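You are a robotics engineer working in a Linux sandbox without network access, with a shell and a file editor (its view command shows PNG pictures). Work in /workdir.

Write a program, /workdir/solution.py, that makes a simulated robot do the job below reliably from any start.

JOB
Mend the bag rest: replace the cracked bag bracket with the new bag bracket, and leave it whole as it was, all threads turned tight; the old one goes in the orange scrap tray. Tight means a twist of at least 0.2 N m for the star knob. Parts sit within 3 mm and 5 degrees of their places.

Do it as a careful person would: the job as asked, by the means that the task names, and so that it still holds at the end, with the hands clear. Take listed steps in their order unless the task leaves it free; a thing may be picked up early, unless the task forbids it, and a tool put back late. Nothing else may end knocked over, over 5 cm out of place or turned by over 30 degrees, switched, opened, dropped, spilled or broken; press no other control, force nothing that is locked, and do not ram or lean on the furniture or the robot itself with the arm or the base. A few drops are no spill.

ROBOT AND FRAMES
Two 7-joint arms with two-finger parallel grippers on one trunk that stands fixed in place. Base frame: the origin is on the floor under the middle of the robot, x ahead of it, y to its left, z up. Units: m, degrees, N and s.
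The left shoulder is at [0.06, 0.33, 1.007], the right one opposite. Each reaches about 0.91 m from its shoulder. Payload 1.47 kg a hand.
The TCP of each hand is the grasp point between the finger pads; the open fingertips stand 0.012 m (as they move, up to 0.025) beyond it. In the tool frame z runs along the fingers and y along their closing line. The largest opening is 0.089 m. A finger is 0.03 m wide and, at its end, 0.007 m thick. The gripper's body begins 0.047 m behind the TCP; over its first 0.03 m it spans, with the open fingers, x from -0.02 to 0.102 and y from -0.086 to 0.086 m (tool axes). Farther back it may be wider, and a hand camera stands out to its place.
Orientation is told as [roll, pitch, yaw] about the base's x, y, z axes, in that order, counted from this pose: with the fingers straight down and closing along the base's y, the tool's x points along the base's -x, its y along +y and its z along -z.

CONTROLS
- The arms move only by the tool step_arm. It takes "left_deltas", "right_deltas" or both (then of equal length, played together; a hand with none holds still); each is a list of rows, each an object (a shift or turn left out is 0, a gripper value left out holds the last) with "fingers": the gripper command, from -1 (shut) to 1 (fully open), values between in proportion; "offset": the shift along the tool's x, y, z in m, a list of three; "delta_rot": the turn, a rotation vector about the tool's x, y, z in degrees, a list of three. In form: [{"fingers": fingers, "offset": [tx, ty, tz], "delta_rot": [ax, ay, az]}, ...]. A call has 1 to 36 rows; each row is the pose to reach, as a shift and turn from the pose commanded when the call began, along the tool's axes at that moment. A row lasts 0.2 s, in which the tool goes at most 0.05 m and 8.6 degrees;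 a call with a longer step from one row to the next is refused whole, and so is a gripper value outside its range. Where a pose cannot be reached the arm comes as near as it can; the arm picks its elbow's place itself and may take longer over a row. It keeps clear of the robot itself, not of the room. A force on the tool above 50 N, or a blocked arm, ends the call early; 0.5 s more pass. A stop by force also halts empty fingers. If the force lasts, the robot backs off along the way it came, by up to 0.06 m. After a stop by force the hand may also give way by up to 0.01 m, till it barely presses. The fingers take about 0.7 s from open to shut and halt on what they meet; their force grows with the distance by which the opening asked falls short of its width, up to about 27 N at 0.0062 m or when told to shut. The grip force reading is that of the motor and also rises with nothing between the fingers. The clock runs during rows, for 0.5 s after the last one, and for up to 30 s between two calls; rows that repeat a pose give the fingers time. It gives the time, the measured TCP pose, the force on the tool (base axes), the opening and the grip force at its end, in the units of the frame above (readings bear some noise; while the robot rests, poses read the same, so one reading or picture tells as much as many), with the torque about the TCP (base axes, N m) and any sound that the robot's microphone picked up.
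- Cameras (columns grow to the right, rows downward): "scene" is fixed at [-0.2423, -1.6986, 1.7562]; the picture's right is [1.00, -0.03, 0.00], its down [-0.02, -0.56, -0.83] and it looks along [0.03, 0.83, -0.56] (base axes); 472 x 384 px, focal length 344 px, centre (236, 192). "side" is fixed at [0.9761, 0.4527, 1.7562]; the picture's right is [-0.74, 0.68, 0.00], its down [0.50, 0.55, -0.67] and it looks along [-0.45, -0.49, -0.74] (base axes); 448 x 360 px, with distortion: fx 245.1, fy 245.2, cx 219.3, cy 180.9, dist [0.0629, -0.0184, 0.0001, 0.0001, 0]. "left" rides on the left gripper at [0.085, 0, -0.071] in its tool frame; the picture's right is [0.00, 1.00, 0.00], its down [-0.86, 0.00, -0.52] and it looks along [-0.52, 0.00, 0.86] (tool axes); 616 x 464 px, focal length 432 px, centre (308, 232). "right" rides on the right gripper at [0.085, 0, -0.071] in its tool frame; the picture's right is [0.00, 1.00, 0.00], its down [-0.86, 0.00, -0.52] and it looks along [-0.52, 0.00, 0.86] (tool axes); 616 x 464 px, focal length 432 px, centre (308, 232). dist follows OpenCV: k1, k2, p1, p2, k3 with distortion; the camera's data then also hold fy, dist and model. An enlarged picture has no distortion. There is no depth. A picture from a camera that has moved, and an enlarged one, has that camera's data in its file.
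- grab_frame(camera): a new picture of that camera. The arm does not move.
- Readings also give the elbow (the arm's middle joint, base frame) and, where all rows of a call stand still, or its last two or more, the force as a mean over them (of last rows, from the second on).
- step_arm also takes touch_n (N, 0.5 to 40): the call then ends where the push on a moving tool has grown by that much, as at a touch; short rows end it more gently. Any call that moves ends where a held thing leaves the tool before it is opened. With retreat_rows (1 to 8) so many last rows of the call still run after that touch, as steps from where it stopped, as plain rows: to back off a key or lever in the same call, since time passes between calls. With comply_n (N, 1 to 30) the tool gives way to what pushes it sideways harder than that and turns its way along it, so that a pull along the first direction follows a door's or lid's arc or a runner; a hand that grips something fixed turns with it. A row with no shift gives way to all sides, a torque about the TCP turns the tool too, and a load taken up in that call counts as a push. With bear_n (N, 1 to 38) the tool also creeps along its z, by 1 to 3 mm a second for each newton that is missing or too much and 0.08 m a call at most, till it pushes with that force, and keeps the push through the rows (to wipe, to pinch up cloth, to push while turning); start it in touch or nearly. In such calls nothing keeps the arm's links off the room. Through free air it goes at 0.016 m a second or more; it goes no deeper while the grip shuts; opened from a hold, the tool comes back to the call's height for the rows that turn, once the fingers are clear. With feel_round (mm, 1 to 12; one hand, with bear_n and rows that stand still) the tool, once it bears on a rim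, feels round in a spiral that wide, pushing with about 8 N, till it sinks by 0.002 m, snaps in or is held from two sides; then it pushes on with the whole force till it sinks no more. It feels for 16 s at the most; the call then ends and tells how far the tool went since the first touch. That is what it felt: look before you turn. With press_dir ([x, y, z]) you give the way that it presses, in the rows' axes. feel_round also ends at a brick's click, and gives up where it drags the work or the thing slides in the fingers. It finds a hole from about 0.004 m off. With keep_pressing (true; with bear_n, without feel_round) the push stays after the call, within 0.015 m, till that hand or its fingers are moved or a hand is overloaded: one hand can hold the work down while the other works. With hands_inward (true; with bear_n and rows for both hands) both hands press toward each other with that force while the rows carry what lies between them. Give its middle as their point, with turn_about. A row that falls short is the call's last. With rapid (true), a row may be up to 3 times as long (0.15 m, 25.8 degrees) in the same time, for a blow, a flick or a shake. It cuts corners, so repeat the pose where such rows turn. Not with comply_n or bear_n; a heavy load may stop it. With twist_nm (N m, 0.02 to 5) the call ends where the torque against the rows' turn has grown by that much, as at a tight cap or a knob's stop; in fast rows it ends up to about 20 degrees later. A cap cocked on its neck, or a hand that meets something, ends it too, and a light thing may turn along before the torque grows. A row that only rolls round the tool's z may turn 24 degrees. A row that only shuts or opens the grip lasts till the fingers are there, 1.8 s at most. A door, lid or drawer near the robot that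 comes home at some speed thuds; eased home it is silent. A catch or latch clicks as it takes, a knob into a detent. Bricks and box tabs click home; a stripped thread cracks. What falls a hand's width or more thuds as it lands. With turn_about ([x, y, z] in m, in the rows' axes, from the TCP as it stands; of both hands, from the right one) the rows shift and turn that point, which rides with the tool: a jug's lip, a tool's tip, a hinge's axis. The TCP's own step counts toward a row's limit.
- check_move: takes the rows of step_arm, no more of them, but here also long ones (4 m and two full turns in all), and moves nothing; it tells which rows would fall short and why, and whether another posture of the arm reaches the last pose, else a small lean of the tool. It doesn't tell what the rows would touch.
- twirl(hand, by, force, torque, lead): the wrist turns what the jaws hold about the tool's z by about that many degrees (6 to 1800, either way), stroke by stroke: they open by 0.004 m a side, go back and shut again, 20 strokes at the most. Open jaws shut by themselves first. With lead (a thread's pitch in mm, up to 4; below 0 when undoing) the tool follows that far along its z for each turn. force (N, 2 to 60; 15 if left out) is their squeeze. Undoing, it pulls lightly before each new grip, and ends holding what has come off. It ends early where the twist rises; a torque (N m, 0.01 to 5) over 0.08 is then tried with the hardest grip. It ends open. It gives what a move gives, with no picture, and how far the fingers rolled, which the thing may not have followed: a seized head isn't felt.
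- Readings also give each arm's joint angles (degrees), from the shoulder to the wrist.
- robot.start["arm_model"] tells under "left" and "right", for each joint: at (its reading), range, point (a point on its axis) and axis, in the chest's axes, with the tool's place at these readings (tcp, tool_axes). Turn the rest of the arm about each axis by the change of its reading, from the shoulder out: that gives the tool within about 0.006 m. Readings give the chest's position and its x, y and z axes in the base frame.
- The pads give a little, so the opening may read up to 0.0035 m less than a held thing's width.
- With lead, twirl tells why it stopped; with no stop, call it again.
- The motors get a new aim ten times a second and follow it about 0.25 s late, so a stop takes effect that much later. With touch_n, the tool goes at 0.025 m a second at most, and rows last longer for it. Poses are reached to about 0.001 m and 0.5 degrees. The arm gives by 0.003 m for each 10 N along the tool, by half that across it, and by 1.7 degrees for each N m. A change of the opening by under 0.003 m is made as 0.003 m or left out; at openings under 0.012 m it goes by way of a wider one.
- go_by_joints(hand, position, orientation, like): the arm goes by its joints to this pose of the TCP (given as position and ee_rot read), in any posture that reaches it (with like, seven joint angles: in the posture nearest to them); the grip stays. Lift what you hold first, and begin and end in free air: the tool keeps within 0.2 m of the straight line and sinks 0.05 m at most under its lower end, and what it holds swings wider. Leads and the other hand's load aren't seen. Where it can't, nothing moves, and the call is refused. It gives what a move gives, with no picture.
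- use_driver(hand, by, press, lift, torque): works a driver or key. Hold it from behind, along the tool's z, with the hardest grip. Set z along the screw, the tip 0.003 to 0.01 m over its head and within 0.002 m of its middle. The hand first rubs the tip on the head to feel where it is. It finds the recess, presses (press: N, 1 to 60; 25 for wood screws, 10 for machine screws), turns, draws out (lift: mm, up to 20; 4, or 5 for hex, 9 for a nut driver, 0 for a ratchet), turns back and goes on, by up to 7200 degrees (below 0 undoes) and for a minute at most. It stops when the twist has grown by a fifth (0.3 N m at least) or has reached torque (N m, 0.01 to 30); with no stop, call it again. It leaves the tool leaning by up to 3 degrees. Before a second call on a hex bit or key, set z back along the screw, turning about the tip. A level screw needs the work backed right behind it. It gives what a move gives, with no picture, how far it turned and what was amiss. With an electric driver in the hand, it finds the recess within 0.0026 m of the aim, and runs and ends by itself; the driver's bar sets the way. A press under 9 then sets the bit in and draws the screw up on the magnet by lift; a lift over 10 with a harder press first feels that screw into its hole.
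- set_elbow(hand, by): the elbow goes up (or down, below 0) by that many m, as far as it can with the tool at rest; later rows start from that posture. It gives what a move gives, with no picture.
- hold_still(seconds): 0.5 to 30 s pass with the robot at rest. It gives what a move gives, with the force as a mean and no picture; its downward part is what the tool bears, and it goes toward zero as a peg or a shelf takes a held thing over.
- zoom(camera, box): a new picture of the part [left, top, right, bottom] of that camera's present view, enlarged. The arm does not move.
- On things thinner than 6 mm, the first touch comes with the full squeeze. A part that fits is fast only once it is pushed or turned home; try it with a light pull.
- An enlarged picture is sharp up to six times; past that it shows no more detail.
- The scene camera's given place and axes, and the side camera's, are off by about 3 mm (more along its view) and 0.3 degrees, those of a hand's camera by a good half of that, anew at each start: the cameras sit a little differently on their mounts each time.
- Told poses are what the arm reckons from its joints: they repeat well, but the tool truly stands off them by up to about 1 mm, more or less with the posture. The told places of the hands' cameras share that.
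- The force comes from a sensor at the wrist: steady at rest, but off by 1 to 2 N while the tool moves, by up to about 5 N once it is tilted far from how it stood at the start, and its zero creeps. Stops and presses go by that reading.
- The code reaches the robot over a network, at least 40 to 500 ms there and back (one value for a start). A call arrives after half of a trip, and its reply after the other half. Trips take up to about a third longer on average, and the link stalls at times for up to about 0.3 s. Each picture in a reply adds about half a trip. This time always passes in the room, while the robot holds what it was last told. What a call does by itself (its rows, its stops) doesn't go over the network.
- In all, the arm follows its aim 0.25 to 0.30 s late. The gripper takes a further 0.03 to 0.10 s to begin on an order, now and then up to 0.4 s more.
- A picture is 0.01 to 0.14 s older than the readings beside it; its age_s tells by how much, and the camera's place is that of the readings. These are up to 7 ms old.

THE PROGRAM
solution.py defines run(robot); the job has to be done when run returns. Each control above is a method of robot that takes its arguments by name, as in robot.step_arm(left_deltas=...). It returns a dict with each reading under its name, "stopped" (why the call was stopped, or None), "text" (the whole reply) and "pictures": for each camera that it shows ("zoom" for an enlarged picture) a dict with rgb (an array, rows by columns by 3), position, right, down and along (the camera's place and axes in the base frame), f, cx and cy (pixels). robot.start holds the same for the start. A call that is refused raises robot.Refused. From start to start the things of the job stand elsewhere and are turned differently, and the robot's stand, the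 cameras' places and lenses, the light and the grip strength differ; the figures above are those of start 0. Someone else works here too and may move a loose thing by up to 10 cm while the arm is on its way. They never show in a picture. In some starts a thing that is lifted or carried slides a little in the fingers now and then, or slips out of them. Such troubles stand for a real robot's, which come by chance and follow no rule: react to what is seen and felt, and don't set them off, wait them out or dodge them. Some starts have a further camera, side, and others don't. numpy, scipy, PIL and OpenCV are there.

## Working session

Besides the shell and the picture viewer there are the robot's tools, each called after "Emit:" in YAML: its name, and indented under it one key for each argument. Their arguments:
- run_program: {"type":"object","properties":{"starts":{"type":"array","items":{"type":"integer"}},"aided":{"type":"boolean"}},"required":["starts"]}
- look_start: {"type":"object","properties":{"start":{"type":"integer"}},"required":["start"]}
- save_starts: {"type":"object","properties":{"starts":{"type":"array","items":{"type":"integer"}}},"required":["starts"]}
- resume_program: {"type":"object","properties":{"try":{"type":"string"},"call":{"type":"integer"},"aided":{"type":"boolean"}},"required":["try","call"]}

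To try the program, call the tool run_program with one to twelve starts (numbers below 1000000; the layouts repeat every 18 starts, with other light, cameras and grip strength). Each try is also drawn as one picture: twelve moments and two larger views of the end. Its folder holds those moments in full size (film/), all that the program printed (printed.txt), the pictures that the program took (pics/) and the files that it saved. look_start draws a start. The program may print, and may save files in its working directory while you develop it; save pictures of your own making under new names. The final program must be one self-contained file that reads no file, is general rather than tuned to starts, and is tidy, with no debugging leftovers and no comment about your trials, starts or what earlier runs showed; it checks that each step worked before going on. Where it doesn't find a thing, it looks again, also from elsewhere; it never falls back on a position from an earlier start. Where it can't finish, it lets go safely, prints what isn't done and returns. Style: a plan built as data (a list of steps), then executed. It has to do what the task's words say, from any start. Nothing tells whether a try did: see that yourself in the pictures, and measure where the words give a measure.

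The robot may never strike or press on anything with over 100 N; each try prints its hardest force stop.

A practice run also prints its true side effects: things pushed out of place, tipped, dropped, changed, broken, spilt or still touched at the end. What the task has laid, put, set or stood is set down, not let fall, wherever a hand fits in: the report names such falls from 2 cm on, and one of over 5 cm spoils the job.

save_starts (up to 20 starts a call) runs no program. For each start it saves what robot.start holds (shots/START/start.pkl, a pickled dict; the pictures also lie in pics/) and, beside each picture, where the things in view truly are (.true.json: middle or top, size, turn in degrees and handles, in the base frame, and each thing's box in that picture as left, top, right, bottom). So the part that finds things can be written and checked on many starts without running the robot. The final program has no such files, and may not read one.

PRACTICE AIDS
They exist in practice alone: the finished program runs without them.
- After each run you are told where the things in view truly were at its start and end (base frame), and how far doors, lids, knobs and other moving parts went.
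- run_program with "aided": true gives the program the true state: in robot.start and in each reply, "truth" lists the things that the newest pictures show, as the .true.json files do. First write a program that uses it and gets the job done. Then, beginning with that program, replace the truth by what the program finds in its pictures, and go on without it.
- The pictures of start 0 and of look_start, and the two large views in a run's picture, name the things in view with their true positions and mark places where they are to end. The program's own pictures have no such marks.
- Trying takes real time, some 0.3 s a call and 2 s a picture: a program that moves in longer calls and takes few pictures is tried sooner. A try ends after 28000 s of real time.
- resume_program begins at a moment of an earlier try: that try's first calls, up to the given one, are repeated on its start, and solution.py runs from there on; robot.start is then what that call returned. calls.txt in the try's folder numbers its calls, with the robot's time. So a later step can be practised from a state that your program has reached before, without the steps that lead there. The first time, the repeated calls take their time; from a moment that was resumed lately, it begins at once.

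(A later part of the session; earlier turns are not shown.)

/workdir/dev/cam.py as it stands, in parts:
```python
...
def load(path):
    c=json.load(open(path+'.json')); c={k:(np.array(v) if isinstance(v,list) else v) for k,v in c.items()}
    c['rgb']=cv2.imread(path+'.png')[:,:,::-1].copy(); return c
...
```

```bash
cd /workdir; ls; ls dev runs; cat dev/cam.py; cat dev/lib0.py; cat mont.py; cat tab.py
```

```text
dev
mont.py
pics
runs
shots
solution.py
start0
tab.py
dev:
cam.py
lib0.py

runs:
002_start0
003_start2
004_start2
005_start1
005_start14
005_start15
005_start17
006_start6
007_start6
008_start6
009_start6
010_start6
011_start5
012_start5
import numpy as np, json, cv2, pickle
def load(path):
    c=json.load(open(path+'.json')); c={k:(np.array(v) if isinstance(v,list) else v) for k,v in c.items()}
    c['rgb']=cv2.imread(path+'.png')[:,:,::-1].copy(); return c
def proj(c,P):
    d=np.asarray(P,float)-c['position']; z=d@c['along']
    return np.stack([c['cx']+c['f']*(d@c['right'])/z, c['cy']+c['f']*(d@c['down'])/z],-1)
def ray(c,uv):
    uv=np.asarray(uv,float)
    return c['along']+((uv[...,0]-c['cx'])/c['f'])[...,None]*c['right']+((uv[...,1]-c['cy'])/c['f'])[...,None]*c['down']
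def hit(c,uv,ax,val):
    r=ray(c,uv); return c['position']+r*((val-c['position'][ax])/r[...,ax])[...,None]
def pics(log):
    return [(t,h,list(r['pictures'].values())[0],r) for t,h,r in pickle.load(open(log,'rb'))]
def gam(im,g=0.5): return (255*(im/255.)**g).astype(np.uint8)
import numpy as np, json
from scipy.spatial.transform import Rotation as Rot
DOWN = np.diag([-1.0, 1.0, -1.0])
def rot_of(rpy): return Rot.from_euler('xyz', rpy, degrees=True).as_matrix() @ DOWN
def fing(w): return float(np.clip(2*w/0.089-1,-1,1))
class Arm:
    def __init__(s, robot, hand):
        s.robot, s.hand = robot, hand
        s.sync(robot.start)
    def sync(s, r):
        s.last = r
        s.p = np.array(r[s.hand+'_position']); s.R = rot_of(r[s.hand+'_ee_rot'])
        return r
    def show(s, tag=''):
        r=s.last; h=s.hand
        extra=[l for l in r['text'].split('\n') if not l.startswith(('left_','right_','chest','t:','truth','stopped','right joints','left joints'))]
        print(tag, 't',r['t'], r[h+'_position'], r[h+'_ee_rot'], 'F',r[h+'_ft_force'],'T',r[h+'_torque'],'w',r[h+'_gripper_width'],r[h+'_grip_force'],'j7',r[h+'_joint angles'][6], (r['stopped'] or '')[:90], extra)
    def go(s, p=None, rpy=None, w=None, step=0.04, turn=8.0, hold=0, **kw):
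        p = s.p if p is None else np.array(p, float)
        R = s.R if rpy is None else rot_of(rpy)
        d = s.R.T @ (p - s.p); rv = Rot.from_matrix(s.R.T @ R).as_rotvec(degrees=True)
        n = max(1, int(np.ceil(max(np.linalg.norm(d)/step, np.linalg.norm(rv)/turn))))
        rows = [dict(offset=list(d*min(k,n)/n), delta_rot=list(rv*min(k,n)/n)) for k in range(1, n+1+hold)]
        if w is not None:
            for r in rows: r['fingers'] = fing(w)
        return s.sync(s.robot.step_arm(**{s.hand+'_deltas': rows}, **kw))
    def by(s, d, **kw): return s.go(s.p+np.array(d), **kw)
    def grip(s, w):
        return s.sync(s.robot.step_arm(**{s.hand+'_deltas': [dict(fingers=fing(w))]}))
    def twirl(s, **kw): return s.sync(s.robot.twirl(hand=s.hand, **kw))
    def still(s, t=0.5): return s.sync(s.robot.hold_still(seconds=t))
def truth(r, name):
    t=r['truth']; t=t['things'] if isinstance(t,dict) else t
    return [x for x in t if x['name']==name]
def tshow(r,*names):
    for n in names:
        print('   TRUE',n,[(x['centre'],x['yaw'],x['tilt']) for x in truth(r,n)])
import pickle
LOG=[]
def snap(robot,tag,hand,box=None):
    r=robot.grab_frame(camera=hand) if box is None else robot.zoom(camera=hand,box=box)
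    LOG.append((tag,hand,r)); pickle.dump(LOG,open('log.pkl','wb')); return r
def roll(A,deg,dz=0.0,pre=None,post=None,step=24,**kw):
    n=int(np.ceil(abs(deg)/step))
    rows=[dict(offset=[0,0,dz*k/n],delta_rot=[0,0,deg*k/n]) for k in range(1,n+1)]
    if pre is not None: rows=[dict(fingers=fing(pre))]+rows
    if post is not None: rows=rows+[dict(rows[-1],fingers=fing(post))]
    return A.sync(A.robot.step_arm(**{A.hand+'_deltas':rows},**kw))
import sys,cv2,numpy as np
def mont(files,cols,out,w=616,h=464):
    ims=[]
    for f in files:
        im=cv2.imread(f)
        if im is None: im=np.zeros((h,w,3),np.uint8)
        s=min(w/im.shape[1],h/im.shape[0]); im=cv2.resize(im,None,fx=s,fy=s,interpolation=cv2.INTER_AREA if s<1 else cv2.INTER_CUBIC)
        c=np.zeros((h,w,3),np.uint8); c[:im.shape[0],:im.shape[1]]=im[:h,:w]
        cv2.putText(c,'/'.join(f.split('/')[-3:]).replace('pics/',''),(4,14),0,0.5,(0,255,255),1)
        ims.append(c)
    while len(ims)%cols: ims.append(np.zeros((h,w,3),np.uint8))
    cv2.imwrite(out,np.vstack([np.hstack(ims[i:i+cols]) for i in range(0,len(ims),cols)]))
if __name__=='__main__':
    out,cols,w,h=sys.argv[1],int(sys.argv[2]),int(sys.argv[3]),int(sys.argv[4])
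    mont(sys.argv[5:],cols,out,w,h)
import json,glob,pickle,sys
for s in map(int,sys.argv[1:]):
    d=pickle.load(open(f'shots/{s}/start.pkl','rb'))
    print('==',s,list(d['pictures']),d['left_position'],d['left_ee_rot'],d['right_position'],d['right_ee_rot'],d['chest position'],d['pictures']['left']['f'],d['pictures']['left']['rgb'].shape, d['pictures']['left'].get('dist'))
    seen={}
    for f in glob.glob(f'shots/{s}/pics/*.true.json'):
        for t in json.load(open(f))['things']:
            seen[(t['name'],tuple(t.get('centre',t.get('top'))))]=t
    oth=[]
    for (n,c),t in sorted(seen.items()):
        if any(k in n for k in ['bag','clamp plate','star','scrap tray']):
            print('   ',n,c,t['size'],t['yaw'])
        else: oth.append(f"{n}{c[:2]}")
    print('      others:',', '.join(oth))
```

```bash
cd /workdir; cat solution.py; python tab.py 0 1 2 3 4 5 6 7 8 9 10 11 12 13 14 15 16 17 | head -150
```

```text
import numpy as np, json
from scipy.spatial.transform import Rotation as Rot
DOWN = np.diag([-1.0, 1.0, -1.0])
def rot_of(rpy): return Rot.from_euler('xyz', rpy, degrees=True).as_matrix() @ DOWN
def fing(w): return float(np.clip(2*w/0.089-1,-1,1))
class Arm:
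    def __init__(s, robot, hand):
        s.robot, s.hand = robot, hand
        s.sync(robot.start)
    def sync(s, r):
        s.last = r
        s.p = np.array(r[s.hand+'_position']); s.R = rot_of(r[s.hand+'_ee_rot'])
        return r
    def show(s, tag=''):
        r=s.last; h=s.hand
        extra=[l for l in r['text'].split('\n') if not l.startswith(('left_','right_','chest','t:','truth','stopped','right joints','left joints'))]
        print(tag, 't',r['t'], r[h+'_position'], r[h+'_ee_rot'], 'F',r[h+'_ft_force'],'T',r[h+'_torque'],'w',r[h+'_gripper_width'],r[h+'_grip_force'],'j7',r[h+'_joint angles'][6], (r['stopped'] or '')[:90], extra)
    def go(s, p=None, rpy=None, w=None, step=0.04, turn=8.0, hold=0, **kw):
        p = s.p if p is None else np.array(p, float)
        R = s.R if rpy is None else rot_of(rpy)
        d = s.R.T @ (p - s.p); rv = Rot.from_matrix(s.R.T @ R).as_rotvec(degrees=True)
        n = max(1, int(np.ceil(max(np.linalg.norm(d)/step, np.linalg.norm(rv)/turn))))
        rows = [dict(offset=list(d*min(k,n)/n), delta_rot=list(rv*min(k,n)/n)) for k in range(1, n+1+hold)]
        if w is not None:
            for r in rows: r['fingers'] = fing(w)
        return s.sync(s.robot.step_arm(**{s.hand+'_deltas': rows}, **kw))
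    def by(s, d, **kw): return s.go(s.p+np.array(d), **kw)
    def grip(s, w):
        return s.sync(s.robot.step_arm(**{s.hand+'_deltas': [dict(fingers=fing(w))]}))
    def twirl(s, **kw): return s.sync(s.robot.twirl(hand=s.hand, **kw))
    def still(s, t=0.5): return s.sync(s.robot.hold_still(seconds=t))
def truth(r, name):
    t=r['truth']; t=t['things'] if isinstance(t,dict) else t
    return [x for x in t if x['name']==name]
def tshow(r,*names):
    for n in names:
        print('   TRUE',n,[(x['centre'],x['yaw'],x['tilt']) for x in truth(r,n)])
import pickle
LOG=[]
def snap(robot,tag,hand,box=None):
    r=robot.grab_frame(camera=hand) if box is None else robot.zoom(camera=hand,box=box)
    LOG.append((tag,hand,r)); pickle.dump(LOG,open('log.pkl','wb')); return r
def roll(A,deg,dz=0.0,pre=None,post=None,step=24,**kw):
    n=int(np.ceil(abs(deg)/step))
    rows=[dict(offset=[0,0,dz*k/n],delta_rot=[0,0,deg*k/n]) for k in range(1,n+1)]
    if pre is not None: rows=[dict(fingers=fing(pre))]+rows
    if post is not None: rows=rows+[dict(rows[-1],fingers=fing(post))]
    return A.sync(A.robot.step_arm(**{A.hand+'_deltas':rows},**kw))
def run(robot):
    R = Arm(robot,'right'); L = Arm(robot,'left')
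    R.go([0.45,-0.25,1.0],[0,0,0],w=0.05)
    L.go([0.45,0.2,1.05],[0,0,135]); L.go([0.45,0.2,1.05],[0,0,270]); L.go([0.45,-0.02,1.10],[0,-55,270]); L.show()
    snap(robot,'side','left')
    R.go([0.45,-0.25,1.0],[0,0,-90]); snap(robot,'back','left')
== 0 ['scene', 'right', 'left', 'side'] [0.4503, 0.2134, 1.013] [0.0, 0.0, -0.1] [0.4248, -0.1835, 1.07] [0.0, -0.1, 0.0] [0.0, -0.0, 1.007] 431.6 (464, 616, 3) None
    clamp plate (0.68, 0.025, 0.802) [0.104, 0.024, 0.008] -90.0
    cracked bag bracket (0.68, 0.025, 0.807) [0.208, 0.036, 0.05] -90.0
    new bag bracket (0.675, -0.178, 0.765) [0.208, 0.036, 0.05] 13.0
    orange scrap tray (0.676, 0.224, 0.755) [0.25, 0.1, 0.03] 3.0
    star knob (0.68, -0.009, 0.815) [0.026, 0.026, 0.018] -90.0
    star knob (0.68, 0.059, 0.815) [0.026, 0.026, 0.018] -90.0
      others: blue plug(0.679, -0.334), brass hand nut(0.645, 0.488), green grinding wheel(0.65, 0.385), green plug(0.547, -0.354), red plug(0.635, -0.339), reducing bush(0.57, 0.475), round wooden prop(0.65, 0.385), scrap(0.676, 0.224), yellow plug(0.597, -0.36)
== 1 ['scene', 'right', 'left', 'side'] [0.3849, 0.0722, 1.1172] [0.0, 0.0, -0.1] [0.4678, -0.2479, 1.0186] [0.0, -0.1, -0.1] [0.0001, -0.0, 1.007] 431.6 (464, 616, 3) None
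    clamp plate (0.73, -0.125, 0.802) [0.104, 0.024, 0.008] -90.0
    cracked bag bracket (0.73, -0.125, 0.807) [0.208, 0.036, 0.05] -90.0
    new bag bracket (0.705, -0.345, 0.765) [0.208, 0.036, 0.05] 168.0
    star knob (0.73, -0.159, 0.815) [0.026, 0.026, 0.018] -90.0
    star knob (0.73, -0.091, 0.815) [0.026, 0.026, 0.018] -90.0
      others: blue plug(0.729, -0.484), green plug(0.597, -0.504), red plug(0.685, -0.489), scrap(0.71, 0.066), yellow plug(0.646, -0.511)
== 2 ['scene', 'right', 'left', 'side'] [0.4289, 0.1745, 1.0552] [0.0, 0.0, 0.0] [0.4116, -0.2096, 1.0553] [0.3, 0.0, -0.2] [-0.0002, 0.0, 1.0071] 431.6 (464, 616, 3) None
    clamp plate (0.68, -0.075, 0.802) [0.104, 0.024, 0.008] -90.0
    cracked bag bracket (0.68, -0.075, 0.807) [0.208, 0.036, 0.05] -90.0
    new bag bracket (0.692, -0.284, 0.765) [0.208, 0.036, 0.05] -178.0
    orange scrap tray (0.689, 0.139, 0.755) [0.25, 0.1, 0.03] 9.0
    star knob (0.68, -0.109, 0.815) [0.026, 0.026, 0.018] -90.0
    star knob (0.68, -0.041, 0.815) [0.026, 0.026, 0.018] -90.0
      others: brass hand nut(0.645, 0.388), green grinding wheel(0.65, 0.285), green plug(0.547, -0.454), paper blotter(0.585, 0.46), red plug(0.635, -0.439), reducing bush(0.57, 0.375), round wooden prop(0.65, 0.285), scrap(0.689, 0.139), yellow plug(0.596, -0.46)
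== 3 ['scene', 'right', 'left', 'side'] [0.432, 0.1651, 1.0628] [0.0, 0.1, 0.0] [0.3664, -0.1384, 1.1061] [0.0, 0.0, 0.0] [-0.0, -0.0001, 1.0071] 431.6 (464, 616, 3) None
    clamp plate (0.68, -0.025, 0.802) [0.104, 0.024, 0.008] -90.0
    cracked bag bracket (0.68, -0.025, 0.807) [0.208, 0.036, 0.05] -90.0
    new bag bracket (0.579, -0.096, 0.765) [0.208, 0.036, 0.05] 103.0
    orange scrap tray (0.657, 0.181, 0.755) [0.25, 0.1, 0.03] 17.0
    star knob (0.68, -0.059, 0.815) [0.026, 0.026, 0.018] -90.0
    star knob (0.68, 0.009, 0.815) [0.026, 0.026, 0.018] -90.0
      others: green grinding wheel(0.65, 0.335), reducing bush(0.57, 0.425), round wooden prop(0.65, 0.335), scrap(0.657, 0.181)
== 4 ['scene', 'right', 'left', 'side'] [0.4488, 0.1117, 1.0166] [0.0, 0.0, -0.2] [0.4291, -0.2675, 1.0164] [0.0, 0.0, -0.1] [-0.0001, 0.0002, 1.0069] 431.6 (464, 616, 3) None
    clamp plate (0.68, -0.075, 0.802) [0.104, 0.024, 0.008] -90.0
    cracked bag bracket (0.68, -0.075, 0.807) [0.208, 0.036, 0.05] -90.0
    new bag bracket (0.577, -0.07, 0.765) [0.208, 0.036, 0.05] 100.0
    orange scrap tray (0.662, 0.114, 0.755) [0.25, 0.1, 0.03] 5.0
    star knob (0.68, -0.109, 0.815) [0.026, 0.026, 0.018] -90.0
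    star knob (0.68, -0.041, 0.815) [0.026, 0.026, 0.018] -90.0
      others: blue plug(0.679, -0.434), brass hand nut(0.645, 0.388), green grinding wheel(0.65, 0.285), green plug(0.547, -0.454), red plug(0.635, -0.439), reducing bush(0.57, 0.375), round wooden prop(0.65, 0.285), scrap(0.662, 0.114), yellow plug(0.596, -0.46)
== 5 ['scene', 'right', 'left', 'side'] [0.4524, 0.0978, 1.0224] [0.0, 0.0, -0.1] [0.418, -0.2589, 1.1185] [0.1, 0.0, -0.2] [0.0001, -0.0001, 1.0069] 431.6 (464, 616, 3) None
    clamp plate (0.68, -0.075, 0.802) [0.104, 0.024, 0.008] -90.0
    cracked bag bracket (0.68, -0.075, 0.807) [0.208, 0.036, 0.05] -90.0
    new bag bracket (0.621, -0.288, 0.765) [0.208, 0.036, 0.05] -35.0
    orange scrap tray (0.681, 0.121, 0.755) [0.25, 0.1, 0.03] 5.0
    star knob (0.68, -0.109, 0.815) [0.026, 0.026, 0.018] -90.0
    star knob (0.68, -0.041, 0.815) [0.026, 0.026, 0.018] -90.0
      others: brass hand nut(0.645, 0.388), green grinding wheel(0.65, 0.285), green plug(0.547, -0.454), reducing bush(0.57, 0.375), round wooden prop(0.65, 0.285), scrap(0.681, 0.121)
== 6 ['scene', 'right', 'left', 'side'] [0.4211, 0.192, 1.0521] [0.0, 0.0, 0.1] [0.3726, -0.1202, 1.1129] [0.1, 0.0, -0.1] [-0.0, -0.0003, 1.007] 431.6 (464, 616, 3) None
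    clamp plate (0.68, -0.025, 0.802) [0.104, 0.024, 0.008] -90.0
    cracked bag bracket (0.68, -0.025, 0.807) [0.208, 0.036, 0.05] -90.0
    new bag bracket (0.572, -0.061, 0.765) [0.208, 0.036, 0.05] -110.0
    orange scrap tray (0.666, 0.2, 0.755) [0.25, 0.1, 0.03] 2.0
    star knob (0.68, -0.059, 0.815) [0.026, 0.026, 0.018] -90.0
    star knob (0.68, 0.009, 0.815) [0.026, 0.026, 0.018] -90.0
      others: brass hand nut(0.645, 0.438), green grinding wheel(0.65, 0.335), reducing bush(0.57, 0.425), round wooden prop(0.65, 0.335), scrap(0.666, 0.2)
== 7 ['scene', 'right', 'left', 'side'] [0.3733, 0.1179, 1.0818] [0.0, 0.0, -0.1] [0.3851, -0.2562, 1.0683] [-0.1, 0.0, 0.1] [0.0, 0.0002, 1.007] 431.6 (464, 616, 3) None
    clamp plate (0.68, -0.075, 0.802) [0.104, 0.024, 0.008] -90.0
    cracked bag bracket (0.68, -0.075, 0.807) [0.208, 0.036, 0.05] -90.0
    new bag bracket (0.701, -0.28, 0.765) [0.208, 0.036, 0.05] -12.0
    orange scrap tray (0.674, 0.13, 0.755) [0.25, 0.1, 0.03] -15.0
    star knob (0.68, -0.109, 0.815) [0.026, 0.026, 0.018] -90.0
    star knob (0.68, -0.041, 0.815) [0.026, 0.026, 0.018] -90.0
      others: green grinding wheel(0.65, 0.285), green plug(0.547, -0.454), red plug(0.635, -0.439), scrap(0.674, 0.13), yellow plug(0.596, -0.46)
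== 8 ['scene', 'right', 'left', 'side'] [0.4505, 0.1066, 1.0501] [0.0, 0.0, 0.0] [0.4728, -0.3515, 1.0314] [-0.1, 0.0, -0.1] [-0.0, 0.0001, 1.0069] 431.6 (464, 616, 3) None
    clamp plate (0.68, -0.125, 0.802) [0.104, 0.024, 0.008] -90.0
    cracked bag bracket (0.68, -0.125, 0.807) [0.208, 0.036, 0.05] -90.0
    new bag bracket (0.654, -0.329, 0.765) [0.208, 0.036, 0.05] -17.0
    orange scrap tray (0.708, 0.092, 0.755) [0.25, 0.1, 0.03] -8.0
    star knob (0.68, -0.159, 0.815) [0.026, 0.026, 0.018] -90.0
    star knob (0.68, -0.091, 0.815) [0.026, 0.026, 0.018] -90.0
      others: blue plug(0.679, -0.484), brass hand nut(0.645, 0.338), green grinding wheel(0.65, 0.235), green plug(0.547, -0.504), paper blotter(0.585, 0.41), red plug(0.635, -0.489), reducing bush(0.57, 0.325), round wooden prop(0.65, 0.235), scrap(0.708, 0.092), yellow plug(0.596, -0.51)
== 9 ['scene', 'right', 'left', 'side'] [0.4556, 0.0821, 1.0511] [0.0, 0.0, 0.0] [0.5531, -0.3324, 1.0251] [0.0, -0.1, -0.1] [-0.0, 0.0, 1.0072] 431.6 (464, 616, 3) None
    clamp plate (0.73, -0.125, 0.802) [0.104, 0.024, 0.008] -90.0
    cracked bag bracket (0.73, -0.125, 0.807) [0.208, 0.036, 0.05] -90.0
    new bag bracket (0.624, -0.158, 0.765) [0.208, 0.036, 0.05] -99.0
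    orange scrap tray (0.704, 0.092, 0.755) [0.25, 0.1, 0.03] -6.0
    star knob (0.73, -0.159, 0.815) [0.026, 0.026, 0.018] -90.0
    star knob (0.73, -0.091, 0.815) [0.026, 0.026, 0.018] -90.0
      others: blue plug(0.729, -0.484), green grinding wheel(0.7, 0.235), green plug(0.597, -0.504), red plug(0.685, -0.489), reducing bush(0.62, 0.325), round wooden prop(0.7, 0.235), scrap(0.704, 0.092), yellow plug(0.646, -0.511)
== 10 ['scene', 'right', 'left', 'side'] [0.4312, 0.1683, 1.0271] [0.0, 0.0, 0.1] [0.42, -0.1951, 1.0632] [0.0, -0.1, -0.1] [0.0001, 0.0, 1.0071] 431.6 (464, 616, 3) None
    clamp plate (0.68, -0.075, 0.802) [0.104, 0.024, 0.008] -90.0
    cracked bag bracket (0.68, -0.075, 0.807) [0.208, 0.036, 0.05] -90.0
    new bag bracket (0.665, -0.306, 0.765) [0.208, 0.036, 0.05] 10.0
    orange scrap tray (0.713, 0.123, 0.755) [0.25, 0.1, 0.03] -6.0
    star knob (0.68, -0.109, 0.815) [0.026, 0.026, 0.018] -90.0
    star knob (0.68, -0.041, 0.815) [0.026, 0.026, 0.018] -90.0
      others: brass hand nut(0.645, 0.388), green grinding wheel(0.65, 0.285), green plug(0.547, -0.454), paper blotter(0.585, 0.46), reducing bush(0.57, 0.375), round wooden prop(0.65, 0.285), scrap(0.713, 0.123), yellow plug(0.596, -0.46)
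== 11 ['scene', 'right', 'left', 'side'] [0.3833, 0.0797, 1.1141] [0.0, 0.0, 0.0] [0.3975, -0.2368, 1.0604] [-0.1, 0.0, -0.1] [0.0001, 0.0, 1.007] 431.6 (464, 616, 3) None
    clamp plate (0.68, -0.075, 0.802) [0.104, 0.024, 0.008] -90.0
    cracked bag bracket (0.68, -0.075, 0.807) [0.208, 0.036, 0.05] -90.0
    new bag bracket (0.646, -0.316, 0.765) [0.208, 0.036, 0.05] 141.0
    star knob (0.68, -0.109, 0.815) [0.026, 0.026, 0.018] -90.0
    star knob (0.68, -0.041, 0.815) [0.026, 0.026, 0.018] -90.0
      others: green plug(0.547, -0.454), red plug(0.635, -0.439), scrap(0.728, 0.161), yellow plug(0.596, -0.46)
== 12 ['scene', 'right', 'left', 'side'] [0.3748, 0.1131, 1.0885] [0.0, 0.0, 0.0] [0.4368, -0.1527, 1.032] [0.0, 0.0, 0.0] [-0.0, 0.0, 1.007] 431.6 (464, 616, 3) None
    clamp plate (0.68, -0.025, 0.802) [0.104, 0.024, 0.008] -90.0
    cracked bag bracket (0.68, -0.025, 0.807) [0.208, 0.036, 0.05] -90.0
    new bag bracket (0.575, -0.097, 0.765) [0.208, 0.036, 0.05] -74.0
    star knob (0.68, -0.059, 0.815) [0.026, 0.026, 0.018] -90.0
    star knob (0.68, 0.009, 0.815) [0.026, 0.026, 0.018] -90.0
      others: blue plug(0.679, -0.384), green plug(0.547, -0.404), red plug(0.635, -0.389), scrap(0.669, 0.162), yellow plug(0.597, -0.41)
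== 13 ['scene', 'right', 'left', 'side'] [0.3773, 0.1035, 1.0927] [0.1, 0.1, -0.1] [0.3822, -0.2609, 1.057] [-0.1, -0.1, 0.0] [0.0001, 0.0001, 1.0071] 431.6 (464, 616, 3) None
    clamp plate (0.68, -0.075, 0.802) [0.104, 0.024, 0.008] -90.0
    cracked bag bracket (0.68, -0.075, 0.807) [0.208, 0.036, 0.05] -90.0
    new bag bracket (0.655, -0.249, 0.765) [0.208, 0.036, 0.05] -170.0
    orange scrap tray (0.66, 0.146, 0.755) [0.25, 0.1, 0.03] 4.0
    star knob (0.68, -0.109, 0.815) [0.026, 0.026, 0.018] -90.0
    star knob (0.68, -0.041, 0.815) [0.026, 0.026, 0.018] -90.0
      others: green plug(0.547, -0.454), red plug(0.635, -0.439), scrap(0.66, 0.146), yellow plug(0.596, -0.46)
== 14 ['scene', 'right', 'left', 'side'] [0.3878, 0.0548, 1.0675] [0.0, 0.0, 0.0] [0.4595, -0.2734, 1.0149] [0.0, 0.0, -0.1] [-0.0001, -0.0001, 1.007] 431.6 (464, 616, 3) None
    clamp plate (0.68, -0.125, 0.802) [0.104, 0.024, 0.008] -90.0
    cracked bag bracket (0.68, -0.125, 0.807) [0.208, 0.036, 0.05] -90.0
    new bag bracket (0.602, -0.263, 0.765) [0.208, 0.036, 0.05] -82.0
    star knob (0.68, -0.159, 0.815) [0.026, 0.026, 0.018] -90.0
    star knob (0.68, -0.091, 0.815) [0.026, 0.026, 0.018] -90.0
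      others: blue plug(0.679, -0.484), green grinding wheel(0.65, 0.235), green plug(0.547, -0.504), red plug(0.635, -0.489), round wooden prop(0.65, 0.235), scrap(0.742, 0.063), yellow plug(0.596, -0.51)
== 15 ['scene', 'right', 'left', 'side'] [0.415, 0.2048, 1.0175] [0.0, 0.0, 0.0] [0.3783, -0.1019, 1.076] [0.0, 0.0, -0.1] [0.0, -0.0002, 1.0071] 431.6 (464, 616, 3) None
    clamp plate (0.68, 0.025, 0.802) [0.104, 0.024, 0.008] -90.0
    cracked bag bracket (0.68, 0.025, 0.807) [0.208, 0.036, 0.05] -90.0
    new bag bracket (0.794, -0.039, 0.765) [0.208, 0.036, 0.05] -101.0
    orange scrap tray (0.68, 0.228, 0.755) [0.25, 0.1, 0.03] -6.0
    star knob (0.68, -0.009, 0.815) [0.026, 0.026, 0.018] -90.0
    star knob (0.68, 0.059, 0.815) [0.026, 0.026, 0.018] -90.0
      others: green grinding wheel(0.65, 0.385), green plug(0.547, -0.354), reducing bush(0.57, 0.475), round wooden prop(0.65, 0.385), scrap(0.68, 0.228)
== 16 ['scene', 'right', 'left', 'side'] [0.4469, 0.12, 1.0455] [0.0, 0.0, -0.1] [0.3992, -0.2346, 1.0974] [0.0, 0.0, -0.1] [0.0002, -0.0001, 1.0069] 431.6 (464, 616, 3) None
    clamp plate (0.68, -0.075, 0.802) [0.104, 0.024, 0.008] -90.0
    cracked bag bracket (0.68, -0.075, 0.807) [0.208, 0.036, 0.05] -90.0
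    new bag bracket (0.575, -0.249, 0.765) [0.208, 0.036, 0.05] 92.0
    orange scrap tray (0.676, 0.109, 0.755) [0.25, 0.1, 0.03] -5.0
    star knob (0.68, -0.109, 0.815) [0.026, 0.026, 0.018] -90.0
    star knob (0.68, -0.041, 0.815) [0.026, 0.026, 0.018] -90.0
      others: brass hand nut(0.645, 0.388), green grinding wheel(0.65, 0.285), green plug(0.547, -0.454), reducing bush(0.57, 0.375), round wooden prop(0.65, 0.285), scrap(0.676, 0.109)
== 17 ['scene', 'right', 'left', 'side'] [0.3723, 0.1215, 1.1077] [0.0, 0.0, 0.0] [0.4334, -0.1618, 1.024] [0.1, 0.0, 0.0] [-0.0001, -0.0001, 1.007] 431.6 (464, 616, 3) None
    clamp plate (0.68, -0.025, 0.802) [0.104, 0.024, 0.008] -90.0
    cracked bag bracket (0.68, -0.025, 0.807) [0.208, 0.036, 0.05] -90.0
    new bag bracket (0.795, -0.087, 0.765) [0.208, 0.036, 0.05] 92.0
    star knob (0.68, -0.059, 0.815) [0.026, 0.026, 0.018] -90.0
    star knob (0.68, 0.009, 0.815) [0.026, 0.026, 0.018] -90.0
      others: green plug(0.547, -0.404), red plug(0.635, -0.389), scrap(0.684, 0.187), yellow plug(0.597, -0.41)
```

```bash
cd /workdir; ls runs/005_start15 runs/005_start15/pics runs/007_start6/pics | head -120; python - <<'E'
import pickle
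for r in ['005_start15','006_start6','007_start6','008_start6','009_start6','010_start6']:
    try:
        L=pickle.load(open(f'runs/{r}/log.pkl','rb'))
        print(r,[(t,h) for t,h,_ in L])
    except Exception as e: print(r,e)
E
python mont.py /tmp/m.png 2 616 464 start0/pics/000_scene.png start0/pics/000_side.png start0/pics/000_left.png start0/pics/000_right.png
```

```text
runs/005_start15:
calls.txt
film
film.png
log.pkl
pics
printed.txt
solution.py

runs/005_start15/pics:
000_left.json
000_left.png
000_right.json
000_right.png
000_scene.json
000_scene.png
000_side.json
000_side.png
003_left.json
003_left.png
004_right.json
004_right.png
008_left.json
008_left.png
011_left.json
011_left.png
013_left.json
013_left.png
016_left.json
016_left.png

runs/007_start6/pics:
099_right.json
099_right.png
100_zoom.json
100_zoom.png
103_right.json
103_right.png
104_zoom.json
104_zoom.png
106_right.json
106_right.png
107_zoom.json
107_zoom.png
115_right.json
115_right.png
116_zoom.json
116_zoom.png
121_left.json
121_left.png
122_zoom.json
122_zoom.png
128_left.json
128_left.png
129_zoom.json
129_zoom.png
137_left.json
137_left.png
138_zoom.json
138_zoom.png
141_right.json
141_right.png
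142_zoom.json
142_zoom.png
149_right.json
149_right.png
150_zoom.json
150_zoom.png
153_right.json
153_right.png
154_zoom.json
154_zoom.png
156_right.json
156_right.png
157_zoom.json
157_zoom.png
005_start15 [('survey', 'left'), ('survey', 'right'), ('cal0', 'left'), ('cal90', 'left'), ('cal180', 'left'), ('cal270', 'left')]
006_start6 [('unscrew', 'right'), ('unscrew', 'right'), ('unscrew', 'right'), ('knob held', 'right'), ('knob held z', 'right'), ('knob parked', 'right'), ('unscrew', 'right'), ('unscrew', 'right'), ('unscrew', 'right'), ('knob held', 'right'), ('knob held z', 'right'), ('knob parked', 'right')]
007_start6 [('plate on', 'right'), ('plate on z', 'right'), ('plate gripped', 'right'), ('plate gripped z', 'right'), ('plate held', 'right'), ('plate held z', 'right'), ('plate parked', 'right'), ('plate parked z', 'right'), ('old on', 'left'), ('old on z', 'left'), ('old held', 'left'), ('old held z', 'left'), ('old in tray', 'left'), ('old in tray z', 'left'), ('new on table', 'right'), ('new on table z', 'right'), ('new held low', 'right'), ('new held low z', 'right'), ('studs beside', 'right'), ('studs beside z', 'right'), ('new held', 'right'), ('new held z', 'right')]
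008_start6 [('new on', 'right'), ('plate held', 'right'), ('plate on', 'right'), ('knob held', 'right'), ('knob down', 'right'), ('knob down', 'right'), ('knob down', 'right'), ('knob down', 'right'), ('knob down', 'right'), ('knob turned', 'right'), ('knob turned', 'right'), ('knob turned', 'right'), ('knob turned', 'right'), ('knob turned', 'right'), ('knob turned', 'right'), ('knob turned', 'right'), ('knob turned', 'right'), ('knob turned', 'right')]
009_start6 [('new on', 'right'), ('plate held', 'right'), ('plate held', 'right'), ('plate on', 'right'), ('knob held', 'right'), ('knob down', 'right'), ('knob down', 'right'), ('knob down', 'right'), ('knob down', 'right'), ('knob felt', 'right'), ('knob turned', 'right')]
010_start6 [('knob turned', 'right'), ('knob turned', 'right'), ('knob turned', 'right'), ('knob turned', 'right'), ('knob turned', 'right'), ('knob turned', 'right'), ('knob turned', 'right')]
```

View /tmp/m.png

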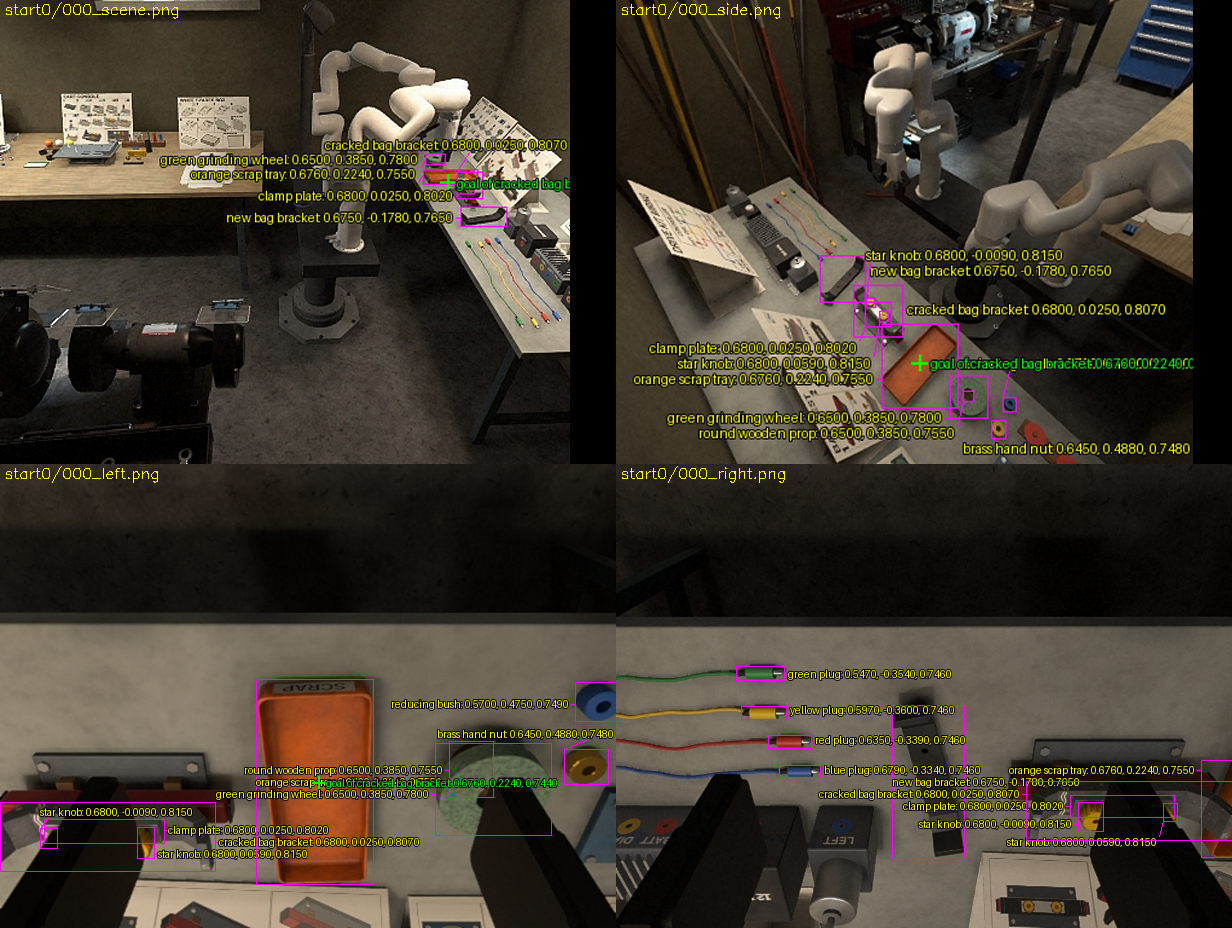

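```bash
cd /workdir; python mont.py /tmp/m.png 3 500 376 runs/005_start15/pics/00[348]_*.png runs/005_start15/pics/01*.png runs/005_start1/pics/00[348]_*.png; python mont.py /tmp/m2.png 4 400 301 runs/007_start6/pics/*_right.png runs/007_start6/pics/*_left.png runs/008_start6/pics/1[0-4]*_right.png
```

```text
[ WARN:0@0.130] global loadsave.cpp:275 findDecoder imread_('runs/008_start6/pics/1[0-4]*_right.png'): can't open/read file: check file path/integrity
```

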